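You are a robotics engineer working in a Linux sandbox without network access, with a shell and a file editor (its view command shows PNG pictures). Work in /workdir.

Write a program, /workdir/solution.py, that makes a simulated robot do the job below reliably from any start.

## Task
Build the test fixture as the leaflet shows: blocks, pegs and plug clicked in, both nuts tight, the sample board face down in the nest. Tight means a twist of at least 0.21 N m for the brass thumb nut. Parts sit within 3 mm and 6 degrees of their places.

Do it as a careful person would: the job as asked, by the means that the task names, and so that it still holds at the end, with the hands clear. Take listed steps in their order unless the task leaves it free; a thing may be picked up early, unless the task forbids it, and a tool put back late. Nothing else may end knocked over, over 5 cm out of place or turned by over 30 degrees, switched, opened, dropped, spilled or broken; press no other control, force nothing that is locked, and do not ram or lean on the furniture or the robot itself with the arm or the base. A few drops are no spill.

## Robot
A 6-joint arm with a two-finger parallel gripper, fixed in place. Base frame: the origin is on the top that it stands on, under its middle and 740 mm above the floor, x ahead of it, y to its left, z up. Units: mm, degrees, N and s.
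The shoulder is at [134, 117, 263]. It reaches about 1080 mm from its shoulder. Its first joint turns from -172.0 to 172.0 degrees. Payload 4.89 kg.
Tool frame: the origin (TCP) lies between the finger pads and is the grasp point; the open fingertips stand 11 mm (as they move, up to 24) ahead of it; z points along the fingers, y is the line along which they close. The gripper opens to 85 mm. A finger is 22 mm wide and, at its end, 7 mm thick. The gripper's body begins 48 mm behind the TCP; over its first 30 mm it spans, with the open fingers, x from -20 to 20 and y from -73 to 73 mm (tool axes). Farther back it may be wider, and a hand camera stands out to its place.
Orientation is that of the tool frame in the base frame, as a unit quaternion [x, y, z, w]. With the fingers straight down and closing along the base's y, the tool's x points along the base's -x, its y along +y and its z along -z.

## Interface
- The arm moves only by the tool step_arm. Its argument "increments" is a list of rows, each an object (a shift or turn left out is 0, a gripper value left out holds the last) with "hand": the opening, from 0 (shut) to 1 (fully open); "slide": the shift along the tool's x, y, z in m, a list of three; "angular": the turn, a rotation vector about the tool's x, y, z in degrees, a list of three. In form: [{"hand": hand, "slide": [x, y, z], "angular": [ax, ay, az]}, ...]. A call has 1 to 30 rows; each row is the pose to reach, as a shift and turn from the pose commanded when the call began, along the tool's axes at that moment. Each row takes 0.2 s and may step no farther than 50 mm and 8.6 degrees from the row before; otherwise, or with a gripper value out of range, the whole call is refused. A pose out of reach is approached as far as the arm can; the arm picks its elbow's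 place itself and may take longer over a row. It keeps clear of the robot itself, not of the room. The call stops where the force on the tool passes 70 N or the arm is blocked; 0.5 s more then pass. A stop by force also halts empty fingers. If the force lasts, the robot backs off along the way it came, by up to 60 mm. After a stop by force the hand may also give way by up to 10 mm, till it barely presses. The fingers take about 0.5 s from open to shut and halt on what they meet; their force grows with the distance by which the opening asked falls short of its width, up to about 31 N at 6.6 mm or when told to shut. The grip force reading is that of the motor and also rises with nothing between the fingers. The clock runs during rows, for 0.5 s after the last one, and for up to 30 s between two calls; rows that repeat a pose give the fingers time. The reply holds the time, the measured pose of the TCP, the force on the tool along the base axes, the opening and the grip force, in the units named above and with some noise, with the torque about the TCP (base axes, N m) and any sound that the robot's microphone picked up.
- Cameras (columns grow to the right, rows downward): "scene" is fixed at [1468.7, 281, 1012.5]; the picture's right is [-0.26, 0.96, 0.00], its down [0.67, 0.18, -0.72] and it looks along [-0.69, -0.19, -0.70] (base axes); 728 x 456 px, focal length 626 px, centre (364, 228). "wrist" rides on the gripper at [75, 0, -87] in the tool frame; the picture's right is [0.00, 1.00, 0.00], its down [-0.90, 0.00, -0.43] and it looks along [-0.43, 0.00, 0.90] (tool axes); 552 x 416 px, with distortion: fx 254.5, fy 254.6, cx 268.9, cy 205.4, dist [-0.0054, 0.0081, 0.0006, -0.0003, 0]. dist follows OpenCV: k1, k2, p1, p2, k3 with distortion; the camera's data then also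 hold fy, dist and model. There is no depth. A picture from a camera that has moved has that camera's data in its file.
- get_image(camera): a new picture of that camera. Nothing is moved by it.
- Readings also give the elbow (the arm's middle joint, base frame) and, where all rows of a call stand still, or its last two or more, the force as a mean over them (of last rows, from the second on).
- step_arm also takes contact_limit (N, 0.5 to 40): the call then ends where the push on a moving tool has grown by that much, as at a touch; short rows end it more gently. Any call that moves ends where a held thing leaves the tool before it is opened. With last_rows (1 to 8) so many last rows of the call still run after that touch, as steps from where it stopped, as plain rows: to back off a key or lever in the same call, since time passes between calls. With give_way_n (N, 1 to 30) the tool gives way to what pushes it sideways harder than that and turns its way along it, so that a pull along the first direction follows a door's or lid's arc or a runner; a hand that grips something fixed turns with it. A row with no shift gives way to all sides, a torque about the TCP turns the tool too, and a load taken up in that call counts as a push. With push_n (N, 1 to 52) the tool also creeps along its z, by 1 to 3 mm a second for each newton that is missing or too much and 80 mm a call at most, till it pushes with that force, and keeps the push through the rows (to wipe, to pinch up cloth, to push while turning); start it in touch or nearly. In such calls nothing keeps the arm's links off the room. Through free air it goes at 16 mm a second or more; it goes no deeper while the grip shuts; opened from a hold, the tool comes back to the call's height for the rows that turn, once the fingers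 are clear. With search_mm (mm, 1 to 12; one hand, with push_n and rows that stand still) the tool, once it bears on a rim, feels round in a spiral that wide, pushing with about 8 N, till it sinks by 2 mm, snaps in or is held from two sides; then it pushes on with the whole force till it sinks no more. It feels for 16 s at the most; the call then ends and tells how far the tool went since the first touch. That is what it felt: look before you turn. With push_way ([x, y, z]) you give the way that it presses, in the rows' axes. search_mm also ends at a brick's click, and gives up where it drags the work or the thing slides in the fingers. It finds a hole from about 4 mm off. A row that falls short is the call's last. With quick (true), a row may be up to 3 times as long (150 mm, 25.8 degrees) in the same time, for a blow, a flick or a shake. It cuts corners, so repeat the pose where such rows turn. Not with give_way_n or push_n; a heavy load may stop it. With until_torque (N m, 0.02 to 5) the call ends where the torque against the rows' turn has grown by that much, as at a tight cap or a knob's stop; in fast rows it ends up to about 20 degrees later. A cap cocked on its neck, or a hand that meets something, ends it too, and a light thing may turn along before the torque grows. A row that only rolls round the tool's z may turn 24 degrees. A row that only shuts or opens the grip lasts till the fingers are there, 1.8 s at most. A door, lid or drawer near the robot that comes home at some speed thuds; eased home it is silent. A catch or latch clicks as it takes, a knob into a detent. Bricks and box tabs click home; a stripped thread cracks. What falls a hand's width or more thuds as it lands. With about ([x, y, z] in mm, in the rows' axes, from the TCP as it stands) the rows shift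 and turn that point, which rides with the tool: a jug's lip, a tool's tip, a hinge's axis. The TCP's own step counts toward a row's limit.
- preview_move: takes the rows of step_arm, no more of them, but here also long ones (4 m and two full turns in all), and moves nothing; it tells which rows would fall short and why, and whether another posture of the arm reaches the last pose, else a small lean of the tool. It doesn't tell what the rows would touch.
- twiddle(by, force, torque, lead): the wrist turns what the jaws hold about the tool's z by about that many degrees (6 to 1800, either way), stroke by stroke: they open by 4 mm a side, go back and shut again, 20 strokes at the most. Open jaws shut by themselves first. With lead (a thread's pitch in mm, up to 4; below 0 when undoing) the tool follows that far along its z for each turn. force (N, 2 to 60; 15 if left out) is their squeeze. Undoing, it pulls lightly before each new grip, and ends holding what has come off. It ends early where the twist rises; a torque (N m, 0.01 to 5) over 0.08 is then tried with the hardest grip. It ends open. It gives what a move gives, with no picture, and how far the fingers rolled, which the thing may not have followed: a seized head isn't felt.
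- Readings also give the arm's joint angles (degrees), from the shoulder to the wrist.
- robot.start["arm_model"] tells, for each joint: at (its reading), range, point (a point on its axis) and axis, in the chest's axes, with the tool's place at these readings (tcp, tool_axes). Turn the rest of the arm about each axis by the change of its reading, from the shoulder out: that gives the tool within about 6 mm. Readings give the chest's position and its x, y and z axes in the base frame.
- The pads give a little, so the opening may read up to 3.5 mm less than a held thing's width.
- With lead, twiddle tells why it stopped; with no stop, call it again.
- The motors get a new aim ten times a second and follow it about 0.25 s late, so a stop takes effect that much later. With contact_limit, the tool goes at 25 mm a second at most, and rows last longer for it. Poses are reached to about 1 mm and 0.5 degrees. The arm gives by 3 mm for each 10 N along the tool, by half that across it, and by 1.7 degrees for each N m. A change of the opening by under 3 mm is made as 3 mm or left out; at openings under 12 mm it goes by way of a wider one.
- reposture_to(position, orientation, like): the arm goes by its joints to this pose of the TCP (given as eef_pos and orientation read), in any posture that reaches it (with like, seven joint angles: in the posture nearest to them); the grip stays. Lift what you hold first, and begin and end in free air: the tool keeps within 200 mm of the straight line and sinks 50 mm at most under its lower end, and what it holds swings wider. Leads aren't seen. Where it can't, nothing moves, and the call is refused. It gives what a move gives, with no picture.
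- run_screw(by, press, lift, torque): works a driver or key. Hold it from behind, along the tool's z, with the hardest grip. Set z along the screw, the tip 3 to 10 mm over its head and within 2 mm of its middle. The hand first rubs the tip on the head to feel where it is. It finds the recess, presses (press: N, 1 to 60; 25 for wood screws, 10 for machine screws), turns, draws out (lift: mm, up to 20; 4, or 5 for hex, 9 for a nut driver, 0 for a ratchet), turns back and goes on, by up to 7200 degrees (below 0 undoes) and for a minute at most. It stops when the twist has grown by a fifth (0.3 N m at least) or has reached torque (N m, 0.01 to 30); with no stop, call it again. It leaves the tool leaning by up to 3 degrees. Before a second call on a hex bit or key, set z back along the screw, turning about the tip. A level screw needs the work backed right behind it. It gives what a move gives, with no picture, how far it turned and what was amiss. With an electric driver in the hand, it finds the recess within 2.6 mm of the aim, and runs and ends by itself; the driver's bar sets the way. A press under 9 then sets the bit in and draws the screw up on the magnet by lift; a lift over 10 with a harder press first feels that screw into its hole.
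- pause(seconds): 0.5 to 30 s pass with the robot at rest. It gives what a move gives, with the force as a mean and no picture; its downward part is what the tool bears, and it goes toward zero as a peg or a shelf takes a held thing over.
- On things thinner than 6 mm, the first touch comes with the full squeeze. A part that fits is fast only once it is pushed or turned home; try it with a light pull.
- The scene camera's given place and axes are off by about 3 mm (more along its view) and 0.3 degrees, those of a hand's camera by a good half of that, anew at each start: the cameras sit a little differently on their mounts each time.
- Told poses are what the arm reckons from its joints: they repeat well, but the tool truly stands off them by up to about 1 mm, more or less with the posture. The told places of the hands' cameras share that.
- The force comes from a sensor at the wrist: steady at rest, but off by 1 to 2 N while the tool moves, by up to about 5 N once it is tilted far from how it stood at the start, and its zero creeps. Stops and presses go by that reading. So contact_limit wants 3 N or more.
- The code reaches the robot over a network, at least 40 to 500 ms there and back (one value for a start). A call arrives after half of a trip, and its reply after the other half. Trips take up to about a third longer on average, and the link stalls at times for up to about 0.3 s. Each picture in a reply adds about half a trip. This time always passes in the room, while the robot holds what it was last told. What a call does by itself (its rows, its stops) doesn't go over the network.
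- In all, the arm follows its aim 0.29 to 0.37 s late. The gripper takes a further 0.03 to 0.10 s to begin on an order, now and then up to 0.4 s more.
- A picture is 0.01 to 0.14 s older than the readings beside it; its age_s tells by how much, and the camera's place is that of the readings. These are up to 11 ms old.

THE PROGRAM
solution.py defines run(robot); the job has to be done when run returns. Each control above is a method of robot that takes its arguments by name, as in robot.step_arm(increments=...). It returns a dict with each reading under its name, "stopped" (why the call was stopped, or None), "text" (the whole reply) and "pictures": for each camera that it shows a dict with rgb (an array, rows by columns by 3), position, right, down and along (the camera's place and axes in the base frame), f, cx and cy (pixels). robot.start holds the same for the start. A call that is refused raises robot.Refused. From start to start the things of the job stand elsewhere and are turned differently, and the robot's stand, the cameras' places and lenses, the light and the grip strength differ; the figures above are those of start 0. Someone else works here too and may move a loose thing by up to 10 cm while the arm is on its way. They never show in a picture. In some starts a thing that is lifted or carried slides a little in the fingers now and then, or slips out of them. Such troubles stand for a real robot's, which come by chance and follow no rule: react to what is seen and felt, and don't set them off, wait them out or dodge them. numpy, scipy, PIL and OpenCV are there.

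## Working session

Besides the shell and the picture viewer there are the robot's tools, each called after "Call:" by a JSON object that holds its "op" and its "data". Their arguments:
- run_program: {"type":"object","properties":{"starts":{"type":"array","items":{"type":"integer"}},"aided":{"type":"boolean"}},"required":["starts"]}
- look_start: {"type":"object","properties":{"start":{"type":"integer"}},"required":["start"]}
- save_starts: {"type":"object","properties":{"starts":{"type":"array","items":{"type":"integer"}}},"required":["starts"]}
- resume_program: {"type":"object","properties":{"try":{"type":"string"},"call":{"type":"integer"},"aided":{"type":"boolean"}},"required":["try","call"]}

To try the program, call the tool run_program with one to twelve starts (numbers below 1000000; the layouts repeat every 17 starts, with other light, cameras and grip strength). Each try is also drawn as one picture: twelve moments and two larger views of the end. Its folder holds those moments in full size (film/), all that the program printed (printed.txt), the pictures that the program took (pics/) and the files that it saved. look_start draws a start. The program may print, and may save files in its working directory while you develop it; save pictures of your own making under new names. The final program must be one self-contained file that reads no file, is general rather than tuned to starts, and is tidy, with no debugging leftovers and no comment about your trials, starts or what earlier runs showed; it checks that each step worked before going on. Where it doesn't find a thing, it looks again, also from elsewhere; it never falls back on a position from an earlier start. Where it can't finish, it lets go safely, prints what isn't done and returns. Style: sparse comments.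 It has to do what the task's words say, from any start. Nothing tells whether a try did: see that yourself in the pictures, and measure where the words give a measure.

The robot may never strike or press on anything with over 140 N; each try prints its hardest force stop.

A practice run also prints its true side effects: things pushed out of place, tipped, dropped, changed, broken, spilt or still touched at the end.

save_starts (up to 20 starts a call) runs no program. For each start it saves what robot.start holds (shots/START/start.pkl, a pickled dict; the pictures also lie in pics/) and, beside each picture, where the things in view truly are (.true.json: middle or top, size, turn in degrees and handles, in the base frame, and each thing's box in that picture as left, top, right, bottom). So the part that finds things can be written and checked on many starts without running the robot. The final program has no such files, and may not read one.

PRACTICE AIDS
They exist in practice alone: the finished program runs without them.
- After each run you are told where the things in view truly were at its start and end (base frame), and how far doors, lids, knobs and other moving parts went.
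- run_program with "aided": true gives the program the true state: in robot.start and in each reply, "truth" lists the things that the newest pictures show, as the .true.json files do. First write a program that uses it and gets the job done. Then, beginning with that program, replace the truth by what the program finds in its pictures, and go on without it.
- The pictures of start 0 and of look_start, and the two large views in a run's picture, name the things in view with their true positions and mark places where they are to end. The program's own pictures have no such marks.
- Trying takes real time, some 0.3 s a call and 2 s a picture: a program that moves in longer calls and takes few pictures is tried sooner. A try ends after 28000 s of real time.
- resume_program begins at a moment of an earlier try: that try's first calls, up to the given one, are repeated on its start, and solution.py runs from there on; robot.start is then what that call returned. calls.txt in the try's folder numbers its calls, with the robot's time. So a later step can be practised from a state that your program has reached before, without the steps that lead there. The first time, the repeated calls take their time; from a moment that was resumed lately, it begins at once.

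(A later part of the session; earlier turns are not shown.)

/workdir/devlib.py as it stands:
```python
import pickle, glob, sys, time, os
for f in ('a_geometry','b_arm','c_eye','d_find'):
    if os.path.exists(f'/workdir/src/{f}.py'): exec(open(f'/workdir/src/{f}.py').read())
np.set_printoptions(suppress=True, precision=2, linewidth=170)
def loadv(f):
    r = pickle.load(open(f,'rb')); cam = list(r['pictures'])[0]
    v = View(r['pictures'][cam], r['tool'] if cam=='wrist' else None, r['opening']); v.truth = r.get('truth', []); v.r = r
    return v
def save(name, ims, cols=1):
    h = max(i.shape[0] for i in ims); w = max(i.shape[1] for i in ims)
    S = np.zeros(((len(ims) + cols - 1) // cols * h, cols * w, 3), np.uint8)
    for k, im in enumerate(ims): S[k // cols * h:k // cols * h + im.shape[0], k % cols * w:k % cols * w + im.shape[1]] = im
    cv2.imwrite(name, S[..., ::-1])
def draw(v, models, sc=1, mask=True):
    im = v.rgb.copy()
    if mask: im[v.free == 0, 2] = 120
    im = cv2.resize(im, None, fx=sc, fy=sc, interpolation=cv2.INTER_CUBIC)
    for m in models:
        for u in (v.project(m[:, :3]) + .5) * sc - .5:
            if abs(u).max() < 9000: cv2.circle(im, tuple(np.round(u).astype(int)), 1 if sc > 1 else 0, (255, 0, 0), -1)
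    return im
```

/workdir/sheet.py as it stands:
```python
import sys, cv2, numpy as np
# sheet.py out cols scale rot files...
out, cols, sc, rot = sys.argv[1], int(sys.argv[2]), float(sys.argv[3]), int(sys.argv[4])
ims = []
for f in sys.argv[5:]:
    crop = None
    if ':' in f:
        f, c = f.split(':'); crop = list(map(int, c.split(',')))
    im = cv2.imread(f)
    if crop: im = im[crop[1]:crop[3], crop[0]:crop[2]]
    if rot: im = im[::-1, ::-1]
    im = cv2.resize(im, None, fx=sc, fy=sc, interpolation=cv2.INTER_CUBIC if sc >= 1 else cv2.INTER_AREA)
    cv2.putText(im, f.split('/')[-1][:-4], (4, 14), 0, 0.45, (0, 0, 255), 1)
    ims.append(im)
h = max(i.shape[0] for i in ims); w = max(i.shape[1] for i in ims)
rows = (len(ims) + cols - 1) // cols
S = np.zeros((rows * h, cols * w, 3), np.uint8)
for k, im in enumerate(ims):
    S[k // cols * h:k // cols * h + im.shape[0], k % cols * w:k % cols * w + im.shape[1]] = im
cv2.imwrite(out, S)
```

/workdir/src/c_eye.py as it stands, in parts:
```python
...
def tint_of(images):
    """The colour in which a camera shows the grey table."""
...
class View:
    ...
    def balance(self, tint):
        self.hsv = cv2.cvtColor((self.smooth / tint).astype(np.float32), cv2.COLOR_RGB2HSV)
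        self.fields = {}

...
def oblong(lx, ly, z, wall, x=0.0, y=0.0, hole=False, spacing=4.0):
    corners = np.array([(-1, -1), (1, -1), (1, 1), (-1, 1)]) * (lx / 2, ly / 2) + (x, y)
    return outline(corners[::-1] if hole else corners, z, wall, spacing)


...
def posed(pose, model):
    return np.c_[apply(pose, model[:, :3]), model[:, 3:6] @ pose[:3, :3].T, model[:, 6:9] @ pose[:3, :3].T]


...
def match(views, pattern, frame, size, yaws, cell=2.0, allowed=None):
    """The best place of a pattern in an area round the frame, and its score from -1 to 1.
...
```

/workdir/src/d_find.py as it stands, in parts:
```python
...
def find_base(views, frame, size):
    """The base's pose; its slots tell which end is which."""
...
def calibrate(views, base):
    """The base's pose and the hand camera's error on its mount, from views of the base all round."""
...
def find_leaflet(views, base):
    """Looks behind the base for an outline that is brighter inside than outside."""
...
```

View /workdir/v/a.png

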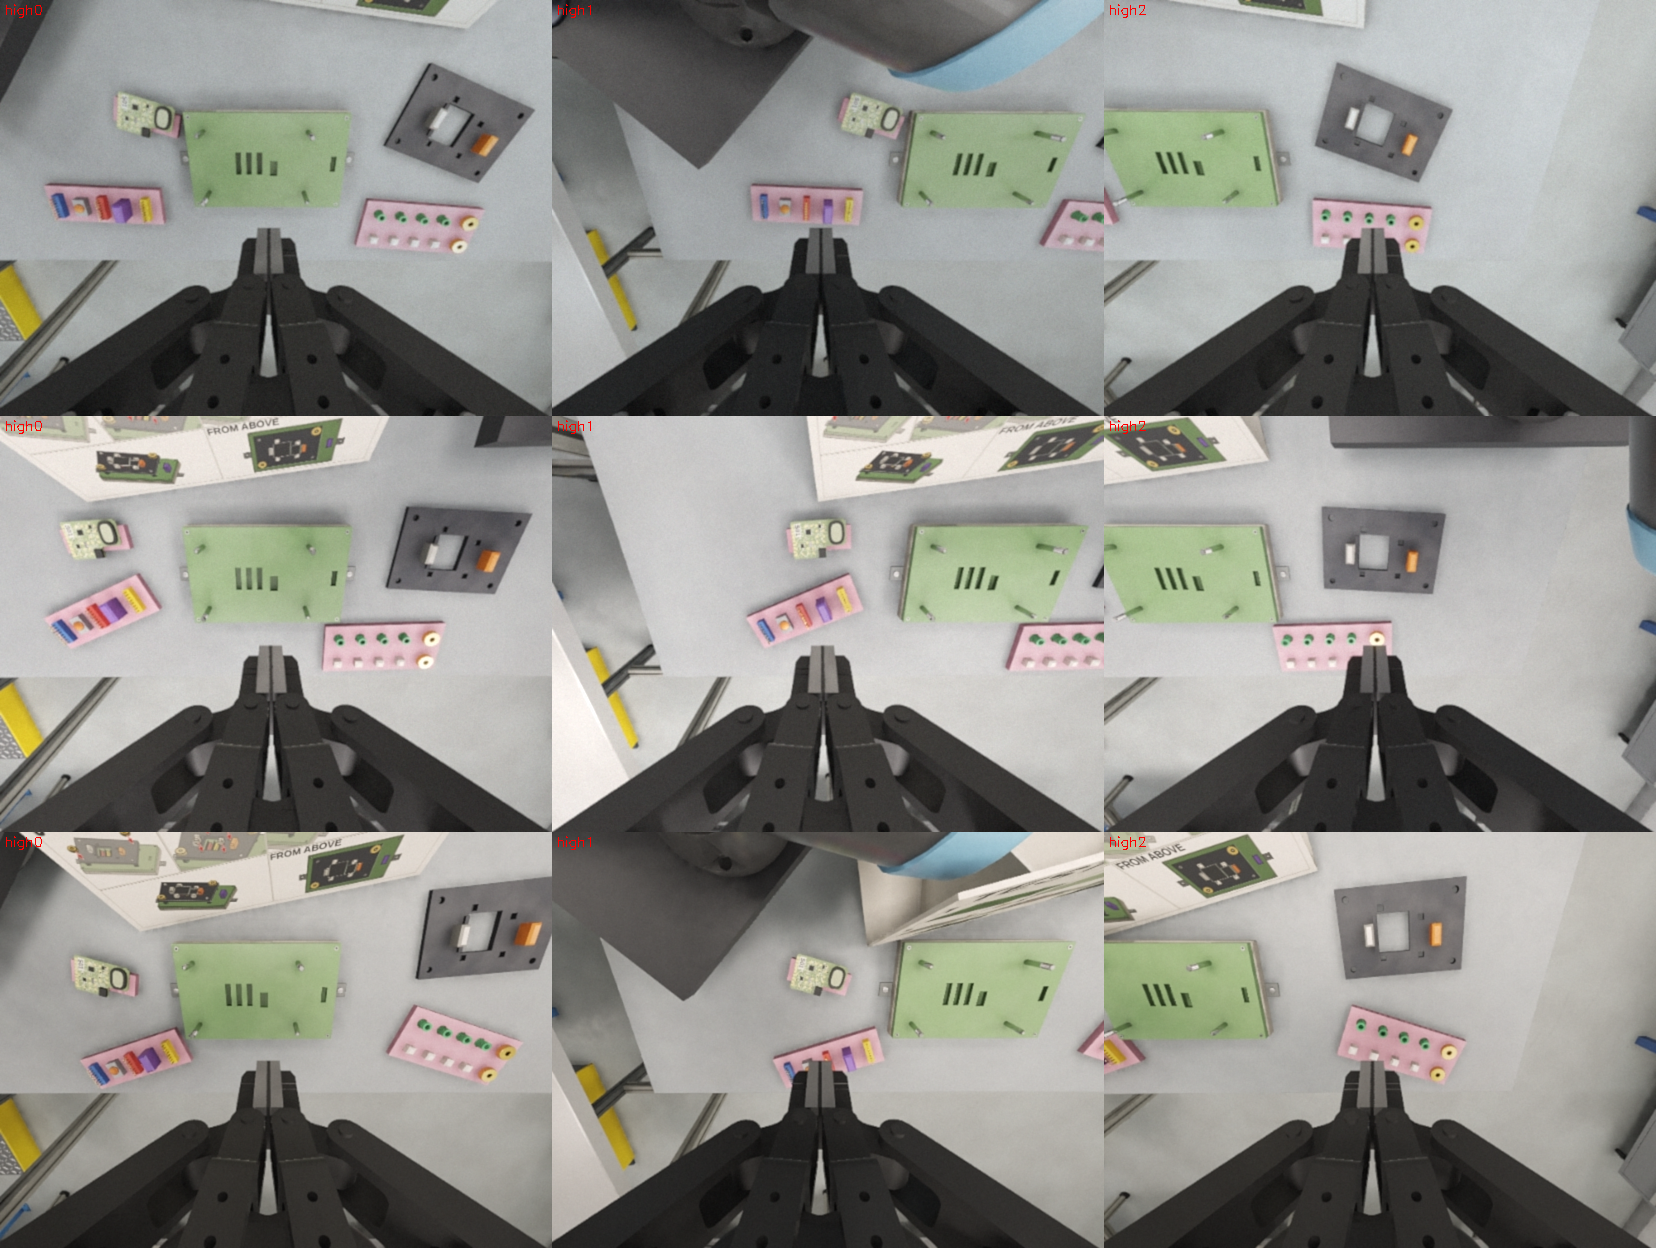

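```bash
cd /workdir && cat src/ex5.py src/ex7.py src/ex8.py; for r in 009 010 011 012; do echo == $r; head -c 2600 runs/${r}_start0/printed.txt | cut -c1-420; done
```

```text
def run(robot):
    A = Arm(robot)
    for name, X, w, tx, ty, off in (('red', 0, 44, -46.5, 0, (0, 0)), ('yellow', 76, 44, -29.5, 0, (0.8, 0)), ('blue', -76, 44, -12.5, 0, (0, 1.5)), ('coupler', -38, 32, 10.5, -8, (-1.2, 1.2))):
        print('==', name)
        pick(A, P(TA, X + 2, 0, 16), TA[2], w)
        A.go(P(BASE, tx + 2, ty, 150), down_rot(45))
        settle(A, P(BASE, tx + 2 + off[0], ty + off[1], 36 + ext(w) + 10), down_rot(45), log=True)
        print(short(A.take(robot.step_arm(increments=[{}] * 3, push_n=30, search_mm=3))))
        print(short(grip(A, w + 10))); up(A, 90)
    for k, (X, Y) in enumerate(((-97.5, 50), (-97.5, -50), (62.5, 50), (62.5, -50))):
        print('== spring', k)
        pick(A, P(TB, -85 + 40 * k, 25, 17), TB[2], 16)
        if k == 0: A.snap('spring')
        A.go(P(BASE, X, Y, 150), down_rot(45))
        settle(A, P(BASE, X + 0.5 * k, Y, 85 + 9 + ext(16)), down_rot(45), log=True)
        r = A.go([A.p[0], A.p[1], 34 + 9 + ext(16) - 3], step=3, contact_limit=6); print(short(r))
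        print(short(grip(A, 26))); up(A, 90)
    print('== plate')
    R = down_rot(NEST[2] + 90)
    A.go(P(NEST, -50, 0, 140), R, hand=30 / 85)
    settle(A, P(NEST, -50, 0, 16 + ext(14)), R, 0.4, True)
    A.snap('pl0')
    print(short(A.take(robot.pause(seconds=0.5))))
    print('grip', short(grip(A, 0)))
    up(A, 30, 3); print(short(A.take(robot.pause(seconds=0.5)))); A.snap('pl1')
    truth(A, 'nest')
    up(A, 80, 10)
    A.go(P(BASE, -17.5 - 50, 0, 150), down_rot(135), step=25)
    A.snap('pl2'); truth(A, '')
def run(robot):
    A = Arm(robot)
    settle(A, P(BASE, -67.5, 0, 130), down_rot(135), log=True)
    for i in range(7):
        r = A.take(robot.step_arm(increments=[dict(slide=[0, 0, 0.001 * k]) for k in range(1, 6)], contact_limit=8)); print(short(r)[:150])
        if r['stopped']: break
    A.snap('pl3')
    print(short(grip(A, 28))); up(A, 70)
    truth(A, 'nest')
    for k, (X, Y) in enumerate(((-97.5, -50), (62.5, 50))):
        print('== nut', k)
        pick(A, P(TB, 82.5, -25 + 50 * k, 17), TB[2] + 90, 27.5)
        if k == 0: A.snap('nut')
        A.go(P(BASE, X, Y, 150), down_rot(45))
        settle(A, P(BASE, X, Y, 86 + 4 + ext(27.5)), down_rot(45), log=True)
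        print(short(A.take(robot.step_arm(increments=[{}] * 3, push_n=6, search_mm=2))))
        truth(A, 'nut')
        for i in range(8):
            r = A.take(robot.twiddle(by=720, force=15, torque=0.3, lead=1.5)); print(short(r))
            truth(A, 'nut')
            if r['stopped']: break
        A.snap(f'nut{k}')
        up(A, 60)
def run(robot):
    A = Arm(robot)
    print(short(A.last))
    print(A.last['joint angles'], A.last.get("joints allow a turn about the tool's z of"))
    c = P(BASE, -97.5, -50, 0)
    up(A, 40)
    A.go([c[0], c[1], 135], down_rot(90), hand=40 / 85)
    A.go([c[0], c[1], 135], down_rot(140))
    settle(A, [c[0], c[1], 97], down_rot(140), log=True)
    print(short(grip(A, 0)))
    for s in range(3):
        for i in range(6):
            r = A.take(robot.step_arm(increments=[dict(angular=[0, 0, 16 * k], slide=[0, 0, 0.00125 * 16 * k / 360]) for k in (1, 2, 3)], until_torque=0.3))
            print(short(r)[:200])
            if r['stopped']: break
        truth(A, 'nut', 1)
        print(short(grip(A, 38)))
        if r['stopped']: break
        A.take(robot.step_arm(increments=[dict(angular=[0, 0, -18 * k]) for k in range(1, 9)]))
        A.take(robot.step_arm(increments=[dict(angular=[0, 0, -18 * k]) for k in range(1, 9)]))
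        print(short(grip(A, 0)))
== 009
settle [0.76, 0.35] [ 0.02 -0.26 -0.18]
296.4 [417.1, 35.5, 125.5] [0.923, -0.384, 0.002, 0.001] [0.9, 0.8, -3.8] [-0.07, 0.1, -0.04] 12.8 30.9 | 
298.4 [417.2, 35.8, 120.0] [0.923, -0.384, 0.002, 0.002] [0.6, -0.1, -4.0] [0.0, 0.09, -0.04] 12.8 31.5 | 
300.4 [416.8, 36.0, 115.5] [0.924, -0.383, 0.002, 0.002] [0.7, 0.6, -3.8] [-0.13, 0.13, 0.05] 12.8 30.9 | 
302.4 [416.8, 35.8, 110.8] [0.923, -0.384, 0.002, 0.001] [0.7, 1.2, -3.6] [-0.08, 0.03, 0.01] 12.8 30.2 | 
304.4 [417.1, 35.7, 105.0] [0.923, -0.384, 0.002, 0.002] [0.9, 0.3, -3.8] [-0.1, 0.16, 0.03] 12.8 30.9 | 
306.6 [417.4, 35.5, 101.1] [0.924, -0.383, 0.003, -0.002] [-0.5, -0.2, -0.6] [0.08, -0.06, 0.04] 12.8 31.2 | 
308.2 [417.2, 35.7, 100.9] [0.923, -0.384, 0.003, -0.002] [0.4, 0.5, -2.4] [-0.06, 0.07, -0.03] 12.8 30.5 | stopped in row 4: the force on the tool ch
310.1 [417.3, 35.7, 101.1] [0.924, -0.383, 0.002, -0.001] [-0.1, 0.2, -0.3] [-0.04, 0.01, 0.02] 27.6 0.0 | 
    nest plate [452.0, 71.0, 72.0] 45.0 0 [56.0, 88.0]
== nut 0
settle [0.77, 0.08] [ 0.15  0.06 -0.04]
grip 320.7 [841.9, 228.8, 41.2] [0.908, -0.419, -0.001, 0.001] [0.3, 0.2, -0.8] [-0.01, 0.04, 0.04] 28.0 30.3 | 
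settle [0.09] [0.   0.   0.03]
336.3 [430.2, -21.0, 101.2] [-0.388, 0.922, -0.002, 0.003] [1.0, -0.8, -0.2] [0.0, -0.02, 0.02] 27.2 30.7 | the tool went since the first touch: [-0.3, 0.0, -0.1]; stopped in row 3: it sank and bears again, or is held from two sides; the commanded pose is now the measured one
    brass thumb nut [431.0, -21.0, 81.0] -57.0 0 [73.0, 88.0]
    brass thumb nut [810.0, 267.0, 21.0] 41.0 0 [13.0, 28.0]
379.4 [430.0, -21.1, 97.8] [0.921, 0.389, 0.002, 0.006] [0.2, -0.4, -1.4] [0.07, 0.03, 0.0] 41.2 0.1 | fingers rolled: 720.0; strokes: 5
    brass thumb nut [431.0, -21.0, 78.0] -58.0 0 [71.0, 86.0]
    brass thumb nut [810.0, 267.0, 21.0] 41.0 0 [13.0, 28.0]
430.6 [430.4, -20.7, 95.3] [0.92, 0.392, -0.001, 0.007] [0.2, 0.0, -1.6] [0.01, 0.05, 0.0] 41.2 0.0 | fingers rolled: 720.0; strokes: 5
    brass thumb nut [431.0, -21.0, 76.0] -59.0 0 [68.0, 83.0]
    brass thumb nut [810.0, 267.0, 21.0] 41.0 0 [13.0, 28.0]
464.8 [430.7, -20.3, 92.2] [-0.057, 0.998, -0.011, 0.004] [0.3, -0.6, -1.8] [0.09, 0.06, 0.01] 29.2 0.0 | stops so far: 1, the hardest at 70 N; stopped: the force on the tool passed its limit at 70 N (the readings are from after the stop); the commanded pose is now the measured one; fingers rolled: 400.0; strokes: 3
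    brass thumb nut [431.0, -21.0, 75.0] -98.0 0 [67.0, 82.0]
    brass thumb nut [810.0, 267.0, 21.0] 41.0 0 [13.0, 28.0]
== nut 1
settle [0.36] [-0.31  0.14 -0.4 ]
grip 4
== 010
430.4 [430.8, -20.6, 95.6] [0.923, 0.385, -0.009, -0.002] [-0.3, 0.2, -1.2] [-0.04, -0.01, -0.01] 42.0 0.1 | fingers rolled: 720.0; strokes: 5
[-24.0, 8.5, 0.0, 142.9, 150.6, 90.5, 110.7] None
stopped None time: 437.1; eef_pos: [429.4, -23.7, 134.2]; orientation: [0.984, -0.179, -0.003, -0.001]; wrist_force: [0.1, 0.1, -1.0]; torque: [0.02, 0.02, 0.0]; opening: 38.8; grip_force: 0.1; joint angles: [-25.0, 1.1, 0.0, 141.4, 142.0, 89.9, 175.6]; out of reach, approached as far as the arm can: row 1 (row 1: joint 6 at its end (1 is at the shoulder); short by 12.0 mm and 6.0 degrees)
stopped None time: 438.4; eef_pos: [429.3, -23.6, 133.0]; orientation: [0.984, -0.179, -0.003, -0.001]; wrist_force: [-0.5, 0.1, -0.9]; torque: [-0.01, -0.07, 0.0]; opening: 38.8; grip_force: 0.0; joint angles: [-25.0, 1.3, 0.0, 141.5, 142.3, 89.9, 175.6]; out of reach, approached as far as the arm can: row 1 (row 1: joint 6 at its end (1 is at the shoulder); short by 12.0 mm and 6.0 degrees)
stopped None time: 439.7; eef_pos: [428.7, -25.3, 133.1]; orientation: [0.984, -0.179, -0.001, -0.008]; wrist_force: [0.9, 1.2, -1.3]; torque: [-0.16, 0.14, 0.0]; opening: 38.8; grip_force: 0.1; joint angles: [-25.7, 1.0, 0.0, 141.8, 142.4, 89.2, 174.9]; out of reach, approached as far as the arm can: row 1 (row 1: joint 6 at its end (1 is at the shoulder); short by 11.0 mm and 6.0 degrees)
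stopped None time: 440.9; eef_pos: [428.6, -25.1, 132.4]; orientation: [0.983, -0.183, -0.001, -0.007]; wrist_force: [0.6, 0.4, -0.8]; torque: [-0.04, 0.1, 0.0]; opening: 38.8; grip_force: 0.1; joint angles: [-25.7, 1.2, 0.0, 141.8, 142.6, 89.2, 175.4]; out of reach, approached as far as the arm can: row 1 (row 1: joint 6 at its end (1 is at the shoulder); short by 12.0 mm and 6.0 degrees)
settle [2.69, 2.66, 4.42] [-0.72  0.38 18.91]
442.3 [428.9, -26.0, 132.1] [0.983, -0.183, -0.001, -0.007] [0.3, 0.2, -1.0] [-0.01, 0.06, -0.01] 0.0 24.6 | 
443.6 [427.7, -25.9, 132.0] [0.983, -0.183, -0.001, -0.007] [0.2, 0.5, -1.0] [-0.06, 0.06, -0.01] 0.0 25.1 | out of reach, approached as far as the arm can: row 1 (row 1: joint 6 at its end (1 is at t
444.9 [427.4, -27.5, 132.0] [0.982, -0.188, -0.001, -0.007] [0.6, 0.3, -2.2] [-0.04, 0.1, 0.01] 0.0 25.1 | out of reach, approached as far as the arm can: row 1 (row 1: joint 6 at its end (1 is at the
446.1 [427.4, -28.3, 131.9] [0.981, -0.192, -0.003, -0.011] [0.2, 0.2, -1.4] [-0.01, 0.04, 0.01] 0.0 24.6 | out of reach, approached as far as the arm can: row 1 (row 1: joint 6 at its end (1 is at th
447.4 [426.6, -29.5, 132.0] [0.981, -0.192, -0.003, -0.011] [0.2, 0.3, -
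== 011
430.4 [430.8, -20.6, 95.6] [0.923, 0.385, -0.009, -0.002] [-0.3, 0.2, -1.2] [-0.04, -0.01, -0.01] 42.0 0.1 | fingers rolled: 720.0; strokes: 5
[-24.0, 8.5, 0.0, 142.9, 150.6, 90.5, 110.7] None
settle [0.71] [-0.07  0.15  0.01]
445.9 [430.3, -20.9, 97.5] [0.94, -0.342, -0.001, -0.001] [0.3, 0.5, -0.6] [0.0, -0.01, 0.02] 28.0 30.5 | 
447.5 [430.4, -20.8, 97.4] [0.719, -0.695, 0.0, -0.001] [0.3, 0.2, -0.7] [-0.02, 0.04, 0.05] 28.0 30.8 | 
449.1 [430.6, -20.8, 97.2] [-0.375, 0.927, -0.001, 0.0] [0.1, -0.8, 0.0] [0.09, 0.0, 0.04] 28.0 31.2 | 
450.7 [430.6, -20.9, 97.0] [0.034, 0.999, -0.001, 0.0] [0.4, -0.3, -0.7] [0.03, 0.07, 0.05] 28.0 30.5 | 
452.4 [430.6, -21.1, 96.9] [0.438, 0.899, 0.0, -0.001] [-0.7, -0.3, 2.1] [-0.06, 0.01, 0.04] 27.6 30.8 | 
454.0 [430.6, -21.0, 96.9] [0.766, 0.643, -0.001, -0.001] [-0.1, 0.5, 1.6] [-0.09, 0.1, 0.05] 27.6 31.3 | 
455.6 [430.5, -20.9, 96.7] [0.961, 0.275, -0.001, 0.0] [-0.9, 0.1, 2.1] [0.02, 0.02, 0.04] 27.6 31.3 | 
    brass thumb nut [431.0, -21.0, 75.0] 27.0 0 [67.0, 82.0]
457.5 [430.3, -21.0, 96.0] [0.962, 0.274, -0.001, 0.0] [0.3, -0.1, -1.1] [0.02, 0.06, 0.01] 38.0 0.1 | 
464.4 [430.4, -21.1, 95.8] [0.94, -0.342, 0.001, -0.002] [-0.6, -2.2, -0.7] [0.05, 0.02, -0.01] 27.6 31.0 | 
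466.1 [430.3, -21.0, 95.6] [0.719, -0.695, 0.002, -0.001] [-0.1, -0.5, -0.8] [0.08, 0.01, 0.04] 27.6 30.9 | 
467.7 [430.2, -21.0, 95.5] [-0.375, 0.927, -0.001, 0.002] [-0.2, -0.1, -1.3] [0.01, 0.01, 0.03] 27.6 30.2 | 
469.3 [430.2, -20.6, 95.5] [0.035, 0.999, -0.001, 0.002] [-0.3, 0.9, -1.4] [-0.04, -0.02, 0.03] 27.6 31.4 | 
471.1 [430.3, -20.5, 95.3] [0.439, 0.898, -0.001, 0.002] [0.5, 0.1, -0.4] [-0.05, 0.17, 0.04] 27.6 31.7 | 
472.8 [430.4, -20.6, 95.2] [0.766, 0.643, 0.0, -0.001] [0.8, -0.5, -1.7] [0.05, 0.08, 0.04] 27.6 31.2 | 
474.6 [430.5, -20.6, 95.0] [0.961, 0.276, 0.0, 0.0] [0.1, 0.3, -0.9] [-0.04, 0.02, 0.04] 27.6 31.2 | 
    brass thumb nut [431.0, -21.0, 74.0] 100.0 0 [66.0, 81.0]
476.6 [430.5, -20.6, 95.0] [0.962, 0.275, 0.0, 0.0] [-0.1, 0.2, -1.2] [-0.02, -0.01, 0.02] 37.6 0.1 | 
483.2 [430.9, -21.2, 94.6] [0.939, -0.344, 0.0, -0.001] [1.0, 0.5, -1.3] [-0.03, 0.12, 0.03] 27.6 30.7 | 
484.8 [430.5, -21.3, 94.4] [0.72, -0.694, 0.0, 0.001] [-1.8, 0.2, 0.5] [-0.07, -0.08, 0.04] 27.6 30.8 | 
486.6 [430.0, -21.0, 94.3] [-0.372, 0.928, -0.001, 0.0] [-3.4, -1.5, 0.1] [0.05, 0.16, 0.03] 27.6 30.9 | 
488.2 [429.9, -20.5, 94.2] [0.036, 0.999, -0.001, -0.001] [-3.1, -1.2, 0.1] [0.1, 0.12, 0.08] 27.6 30.8 | 
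489.8 [430.1, -20.5, 94.1] [0.286, 0.958, 0.001, 0.002] [-0.9, -1.6, -1.6] [0.03, 0.16, -0.11] 27.6 30.8 | stopped in row 3: the t
== 012
== peg 0
settle [0.55] [-0.1   0.05  0.21]
grip 544.6 [712.4, 122.1, 40.5] [0.909, -0.417, -0.004, 0.001] [0.3, -0.2, -0.4] [0.01, 0.04, 0.02] 14.0 30.8 | 
settle [0.86, 0.39] [ 0.36 -0.03  0.33]
560.2 [403.2, 76.6, 94.2] [0.925, -0.38, -0.001, 0.0] [0.2, -0.4, 0.9] [0.0, 0.0, 0.02] 14.0 30.9 | the tool went since the first touch: [0.0, -0.1, -5.6]; heard: snap; stopped in row 3: it sank and bears again, or is held from two sides; the commanded pose is now the measured one
562.3 [403.2, 76.6, 94.1] [0.925, -0.38, -0.001, 0.0] [0.4, 0.2, -1.2] [-0.02, 0.07, 0.03] 20.0 0.1 | 
== peg 1
settle [0.82, 0.28] [ 0.02 -0.51 -0.19]
grip 571.5 [746.8, 144.2, 40.8] [0.907, -0.42, 0.001, 0.004] [-0.2, -0.3, -1.3] [0.05, -0.05, 0.02] 14.0 30.5 | 
settle [0.61] [-0.11  0.04  0.08]
587.1 [457.6, 23.2, 93.8] [0.923, -0.384, 0.006, 0.012] [-0.2, 0.3, 0.0] [-0.04, 0.01, 0.02] 14.0 30.1 | the tool went since the first touch: [-0.1, 1.0, -6.0]; heard: snap; stopped in row 3: it sank and bears again, or is held from two sides; the commanded pose is now the measured one
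588.5 [457.6, 23.2, 93.8] [0.923, -0.384, 0.006, 0.012] [0.1, 0.5, -2.1] [-0.09, 0.04, 0.02] 20.0 0.0 | 
== peg 2
settle [0.43] [ 0.06 -0.15  0.06]
grip 596.3 [776.4, 170.9, 40.7] [0.908, -0.418, 0.001, 0.001] [-0.6, 0.0, -0.9] [0.01, -0.08, 0.02] 14.0 30.9 | 
settle [0.39] [0.17 0.19 0.28]
614.8 [457.3, 102.7, 93.2] [-0.387, 0.922, 0.014, 0.012] [0.9, 0.4, 1.2] [-0.05, 0.09, 0.02] 14.0 30.6 | the tool went since the first touch: [-1.0, -0.9, -6.0]; heard: snap; stopped in row 3: it sank and bears again, or is held from two sides; the commanded pose is now the measured one
616.2 [457.3, 102.7, 93.2] [-0.387, 0.922, 0.014, 0.012] [0.6, 0.2, -1.0] [-0.02, 0.09, 0.01] 20.0 0.0 | 
== peg 3
settle [0.33] [-0.1   0.05 -0.04]
grip 625.1 [806.1, 196.9, 40.6] [0.908, -0.419, 0.001, -0.002] [0.1, -0.1, -1.2] [0.02, 0.03, 0.01] 14.0 31.0 | 
settle [0.28] [-0.19  0.17  0.03]
639.0 [497.4, 65.1, 93.2] [-0.383, 0.924, 0.005, 0.004] [-0.9, 1.5, 0.9] [-0.11, -0.11, 0.01] 14.0 31.4 | the tool went since the first touch: [-0.1, -0.3, -6.0]; heard: snap; stopped in row 3: it sank and bears again, or is held from two sides; the commanded pose is now the measured one
640.4 [497.5, 65.3, 92.2] [-0.383, 0.924, 0.005, 0.004] [0.1, 1.0, -1.2] [-0.13, 0.02, 0.02] 20.0 0.1 | 
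    white guide peg [406.0, 75.0, 71.0] 45.0 0 [59.0, 83.0]
    white guide peg [457.0, 24.0, 71.0] 45.0 0 [59.0, 83.0]
    white guide peg [461.0, 105.0, 71.0] -45.0 1 [59.0, 83.0]
    white guide peg [499.0, 66.0, 71.0] -45.0 0 [59.0, 83.0]
== plug
settle [0.78, 1
```

```bash
cd /workdir && ls runs/0{05,06,07,08,09,10,11,12,13,14,15}_start0/*.png | tr '\n' ' '; cat dev.py | head -40
```

```text
runs/005_start0/base0.png runs/005_start0/base1.png runs/005_start0/base2.png runs/005_start0/base3.png runs/005_start0/base4.png runs/005_start0/base5.png runs/005_start0/base6.png runs/005_start0/base7.png runs/005_start0/base8.png runs/005_start0/base9.png runs/005_start0/brd0.png runs/005_start0/brd1.png runs/005_start0/brd2.png runs/005_start0/film.png runs/005_start0/nest0.png runs/005_start0/nest1.png runs/005_start0/nest2.png runs/005_start0/nest3.png runs/005_start0/sc.png runs/005_start0/sc2.png runs/005_start0/tra0.png runs/005_start0/tra1.png runs/005_start0/tra2.png runs/005_start0/trb0.png runs/005_start0/trb1.png runs/005_start0/trb2.png runs/006_start0/film.png runs/006_start0/g0.png runs/006_start0/g1.png runs/006_start0/g2.png runs/006_start0/g3.png runs/006_start0/g4.png runs/006_start0/g5.png runs/006_start0/pre.png runs/007_start0/film.png runs/007_start0/pl0.png runs/007_start0/pl1.png runs/007_start0/pl2.png runs/007_start0/spring.png runs/008_start0/film.png runs/009_start0/film.png runs/009_start0/nut.png runs/009_start0/nut0.png runs/009_start0/nut1.png runs/009_start0/pl3.png runs/010_start0/film.png runs/011_start0/film.png runs/012_start0/done0.png runs/012_start0/done1.png runs/012_start0/done2.png runs/012_start0/film.png runs/012_start0/peg.png runs/012_start0/peg_h.png runs/012_start0/peg_i.png runs/012_start0/plug.png runs/013_start0/film.png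 runs/014_start0/back0.png runs/014_start0/back1.png runs/014_start0/back2.png runs/014_start0/f0.png runs/014_start0/f1.png runs/014_start0/f2.png runs/014_start0/f3.png runs/014_start0/f4.png runs/014_start0/f5.png runs/014_start0/f6.png runs/014_start0/f7.png runs/014_start0/f8.png runs/014_start0/film.png runs/014_start0/s4.png runs/014_start0/s6.png runs/014_start0/s7.png runs/015_start0/back0.png runs/015_start0/back1.png runs/015_start0/back2.png runs/015_start0/f0.png runs/015_start0/f1.png runs/015_start0/f2.png runs/015_start0/f3.png runs/015_start0/f4.png runs/015_start0/f5.png runs/015_start0/f6.png runs/015_start0/f7.png runs/015_start0/f8.png runs/015_start0/f9.png runs/015_start0/film.png runs/015_start0/s4.png runs/015_start0/s6.png runs/015_start0/s7.png runs/015_start0/s8.png import numpy as np, cv2, pickle
from scipy.spatial.transform import Rotation as Rot
from scipy.optimize import least_squares
from scipy import ndimage
np.set_printoptions(suppress=True, precision=2, linewidth=160)
def rz(d): return Rot.from_euler('z', d, degrees=True).as_matrix()
class Cam:
    def __init__(s, pic, cal=None):
        s.rgb = pic['rgb']; s.c0 = np.array(pic['position'], float)
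        M = np.array([pic['right'], pic['down'], pic['along']], float)
        u, _, vt = np.linalg.svd(M); s.M0 = u @ vt
        s.f = np.array([pic['f'], pic.get('fy', pic['f'])]); s.o = np.array([pic['cx'], pic['cy']]); s.d = pic.get('dist', [0] * 5)
        s.set(np.zeros(6) if cal is None else cal)
    def set(s, cal):
        s.c = s.c0 + s.M0.T @ cal[:3]; s.M = Rot.from_rotvec(cal[3:6], degrees=True).as_matrix() @ s.M0
    def proj(s, P):
        q = (np.asarray(P, float) - s.c) @ s.M.T
        x, y = q[..., 0] / q[..., 2], q[..., 1] / q[..., 2]
        k1, k2, p1, p2, k3 = s.d; r2 = x * x + y * y; g = 1 + r2 * (k1 + r2 * (k2 + r2 * k3))
        return np.stack([x * g + 2 * p1 * x * y + p2 * (r2 + 2 * x * x), y * g + p1 * (r2 + 2 * y * y) + 2 * p2 * x * y], -1) * s.f + s.o
    def ortho(s, c, yaw, z, w, h, res):
        X, Y = np.meshgrid(np.arange(-w / 2, w / 2 + 1e-6, res), np.arange(h / 2, -h / 2 - 1e-6, -res))
        P = np.stack([X, Y, np.zeros_like(X)], -1) @ rz(yaw).T + [c[0], c[1], z]
        uv = s.proj(P).astype(np.float32)
        return cv2.remap(s.rgb, uv[..., 0], uv[..., 1], cv2.INTER_CUBIC)
def load(f, cal=None):
    r = pickle.load(open(f, 'rb')); return Cam(list(r['pictures'].values())[0], cal)
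def grid(im, w, h, res, step=10):
    im = im.copy()
    for x in np.arange(-(w // 2 // step) * step, w / 2, step):
        u = int(round((x + w / 2) / res)); cv2.line(im, (u, 0), (u, 8), (255, 0, 0), 1)
        if x % (2 * step) == 0: cv2.putText(im, '%d' % x, (u - 10, 20), 0, 0.35, (255, 0, 0), 1)
        for y in np.arange(-(h // 2 // step) * step, h / 2, step):
            v = int(round((h / 2 - y) / res)); cv2.circle(im, (u, v), 1, (255, 0, 0), -1)
    for y in np.arange(-(h // 2 // step) * step, h / 2, step):
        v = int(round((h / 2 - y) / res))
        if y % (2 * step) == 0: cv2.putText(im, '%d' % y, (2, v + 4), 0, 0.35, (255, 0, 0), 1)
    return im
def save(name, ims, cols=1):
    h = max(i.shape[0] for i in ims); w = max(i.shape[1] for i in ims)
```

```bash
cd /workdir && python sheet.py v/a.png 4 1.5 0 runs/006_start0/pre.png:130,100,410,330 runs/006_start0/g1.png:130,100,410,330 runs/007_start0/spring.png:130,100,410,330 runs/009_start0/nut.png:130,100,410,330 runs/012_start0/peg.png:130,100,410,330 runs/012_start0/peg_h.png:130,100,410,330 runs/012_start0/plug.png:130,100,410,330 runs/007_start0/pl2.png:130,100,410,330 runs/015_start0/f1.png:130,100,410,330 runs/015_start0/f4.png:130,100,410,330 runs/015_start0/f6.png:130,100,410,330 runs/012_start0/done0.png:130,100,410,330; python sheet.py v/b.png 3 1 0 runs/005_start0/tra0.png runs/005_start0/trb0.png runs/005_start0/brd0.png runs/007_start0/pl2.png runs/012_start0/done1.png runs/015_start0/back1.png
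```

```text
(no output)
```

View /workdir/v/a.png

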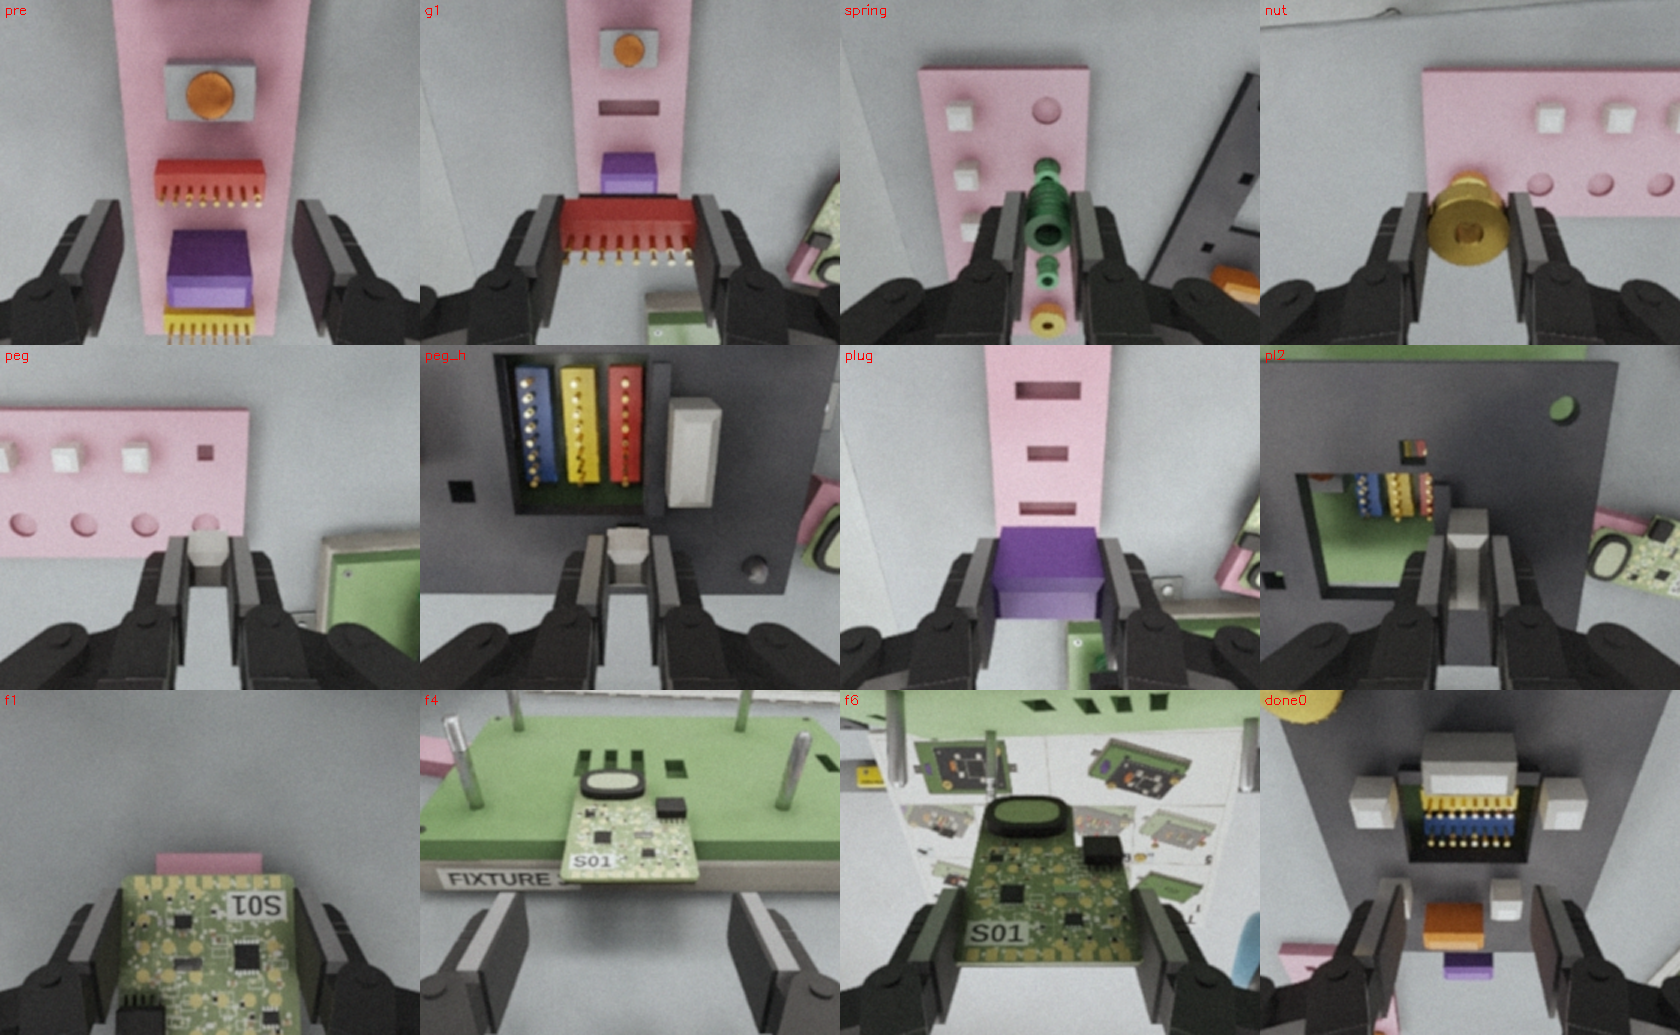

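View /workdir/v/b.png

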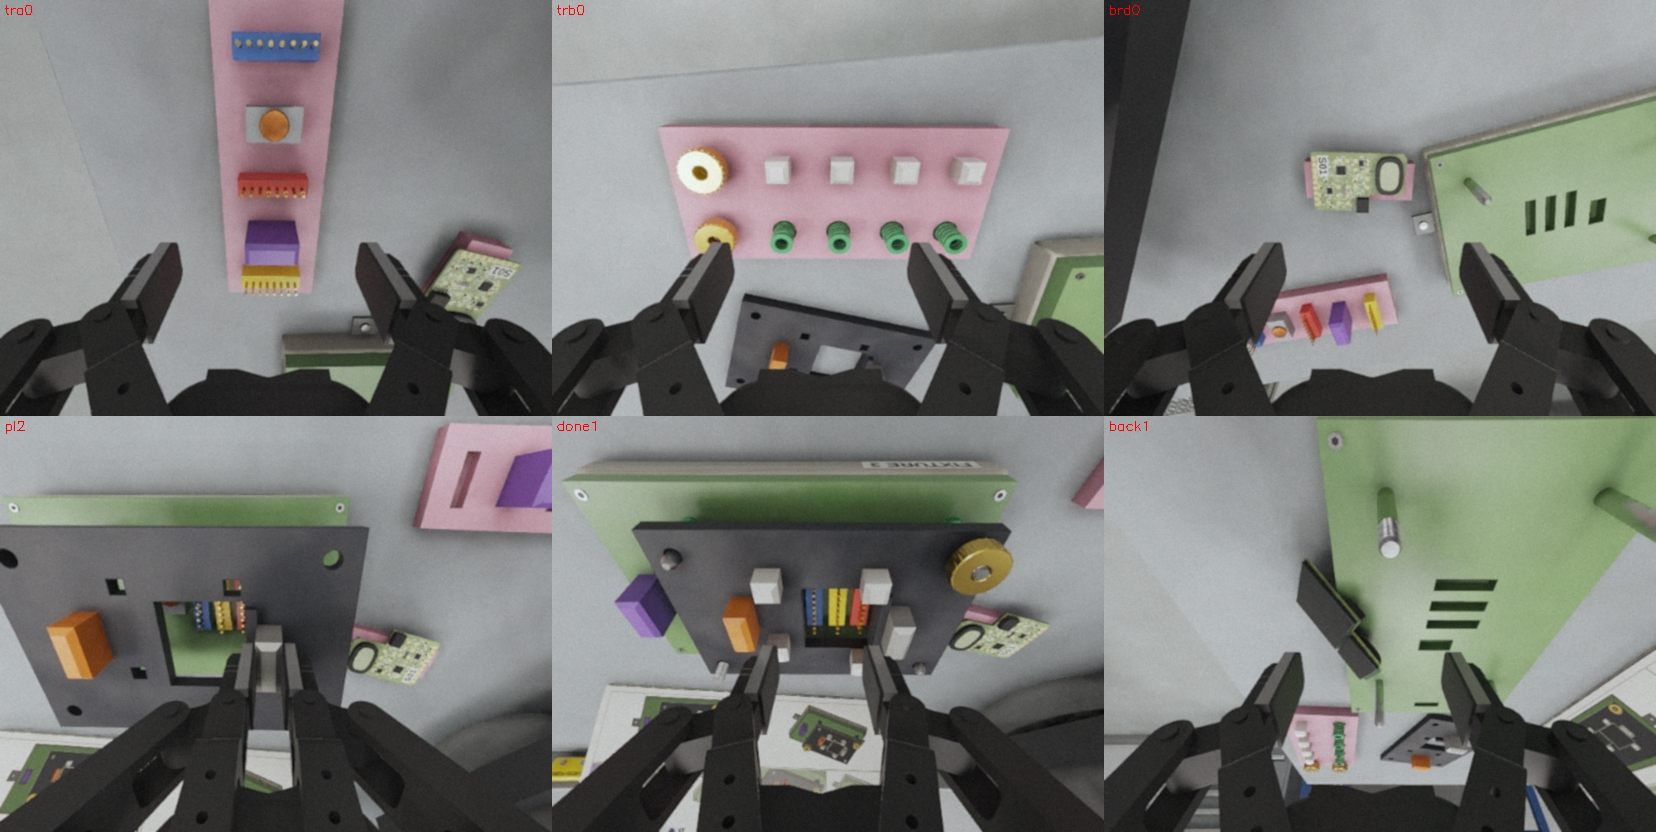

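```bash
cd /workdir && cat > t7.py <<'E'
from devlib import *
ims=[]
for s in (0,1,5,12):
    H=[loadv(f'runs/016_start{s}/high{i}.pkl') for i in range(4)]; C=[loadv(f) for f in sorted(glob.glob(f'runs/016_start{s}/cal*.pkl'))]
    sc=loadv(f'runs/016_start{s}/scene.pkl')
    tint=tint_of([v.rgb for v in H])
    for v in H+C: v.balance(tint)
    b0,s0=match([sc],PATTERNS['base'],np.eye(4),(1800,1800),range(0,180,5),5.)
    base,s1=find_base(H[:1],b0,(80,80))
    b2,cal,q=calibrate(H[:3]+C,base)
    leaf,ls=find_leaflet([sc,H[0],H[2]],b2)
    m=[posed(leaf,oblong(424,304,0,0,0,152))]
    ims+=[draw(sc,m,mask=False)[:416,170:],draw(H[0],m,mask=False),draw(H[3],m,mask=False)]
save('v/a.png',ims,3)
E
python t7.py
```

```text
(no output)
```

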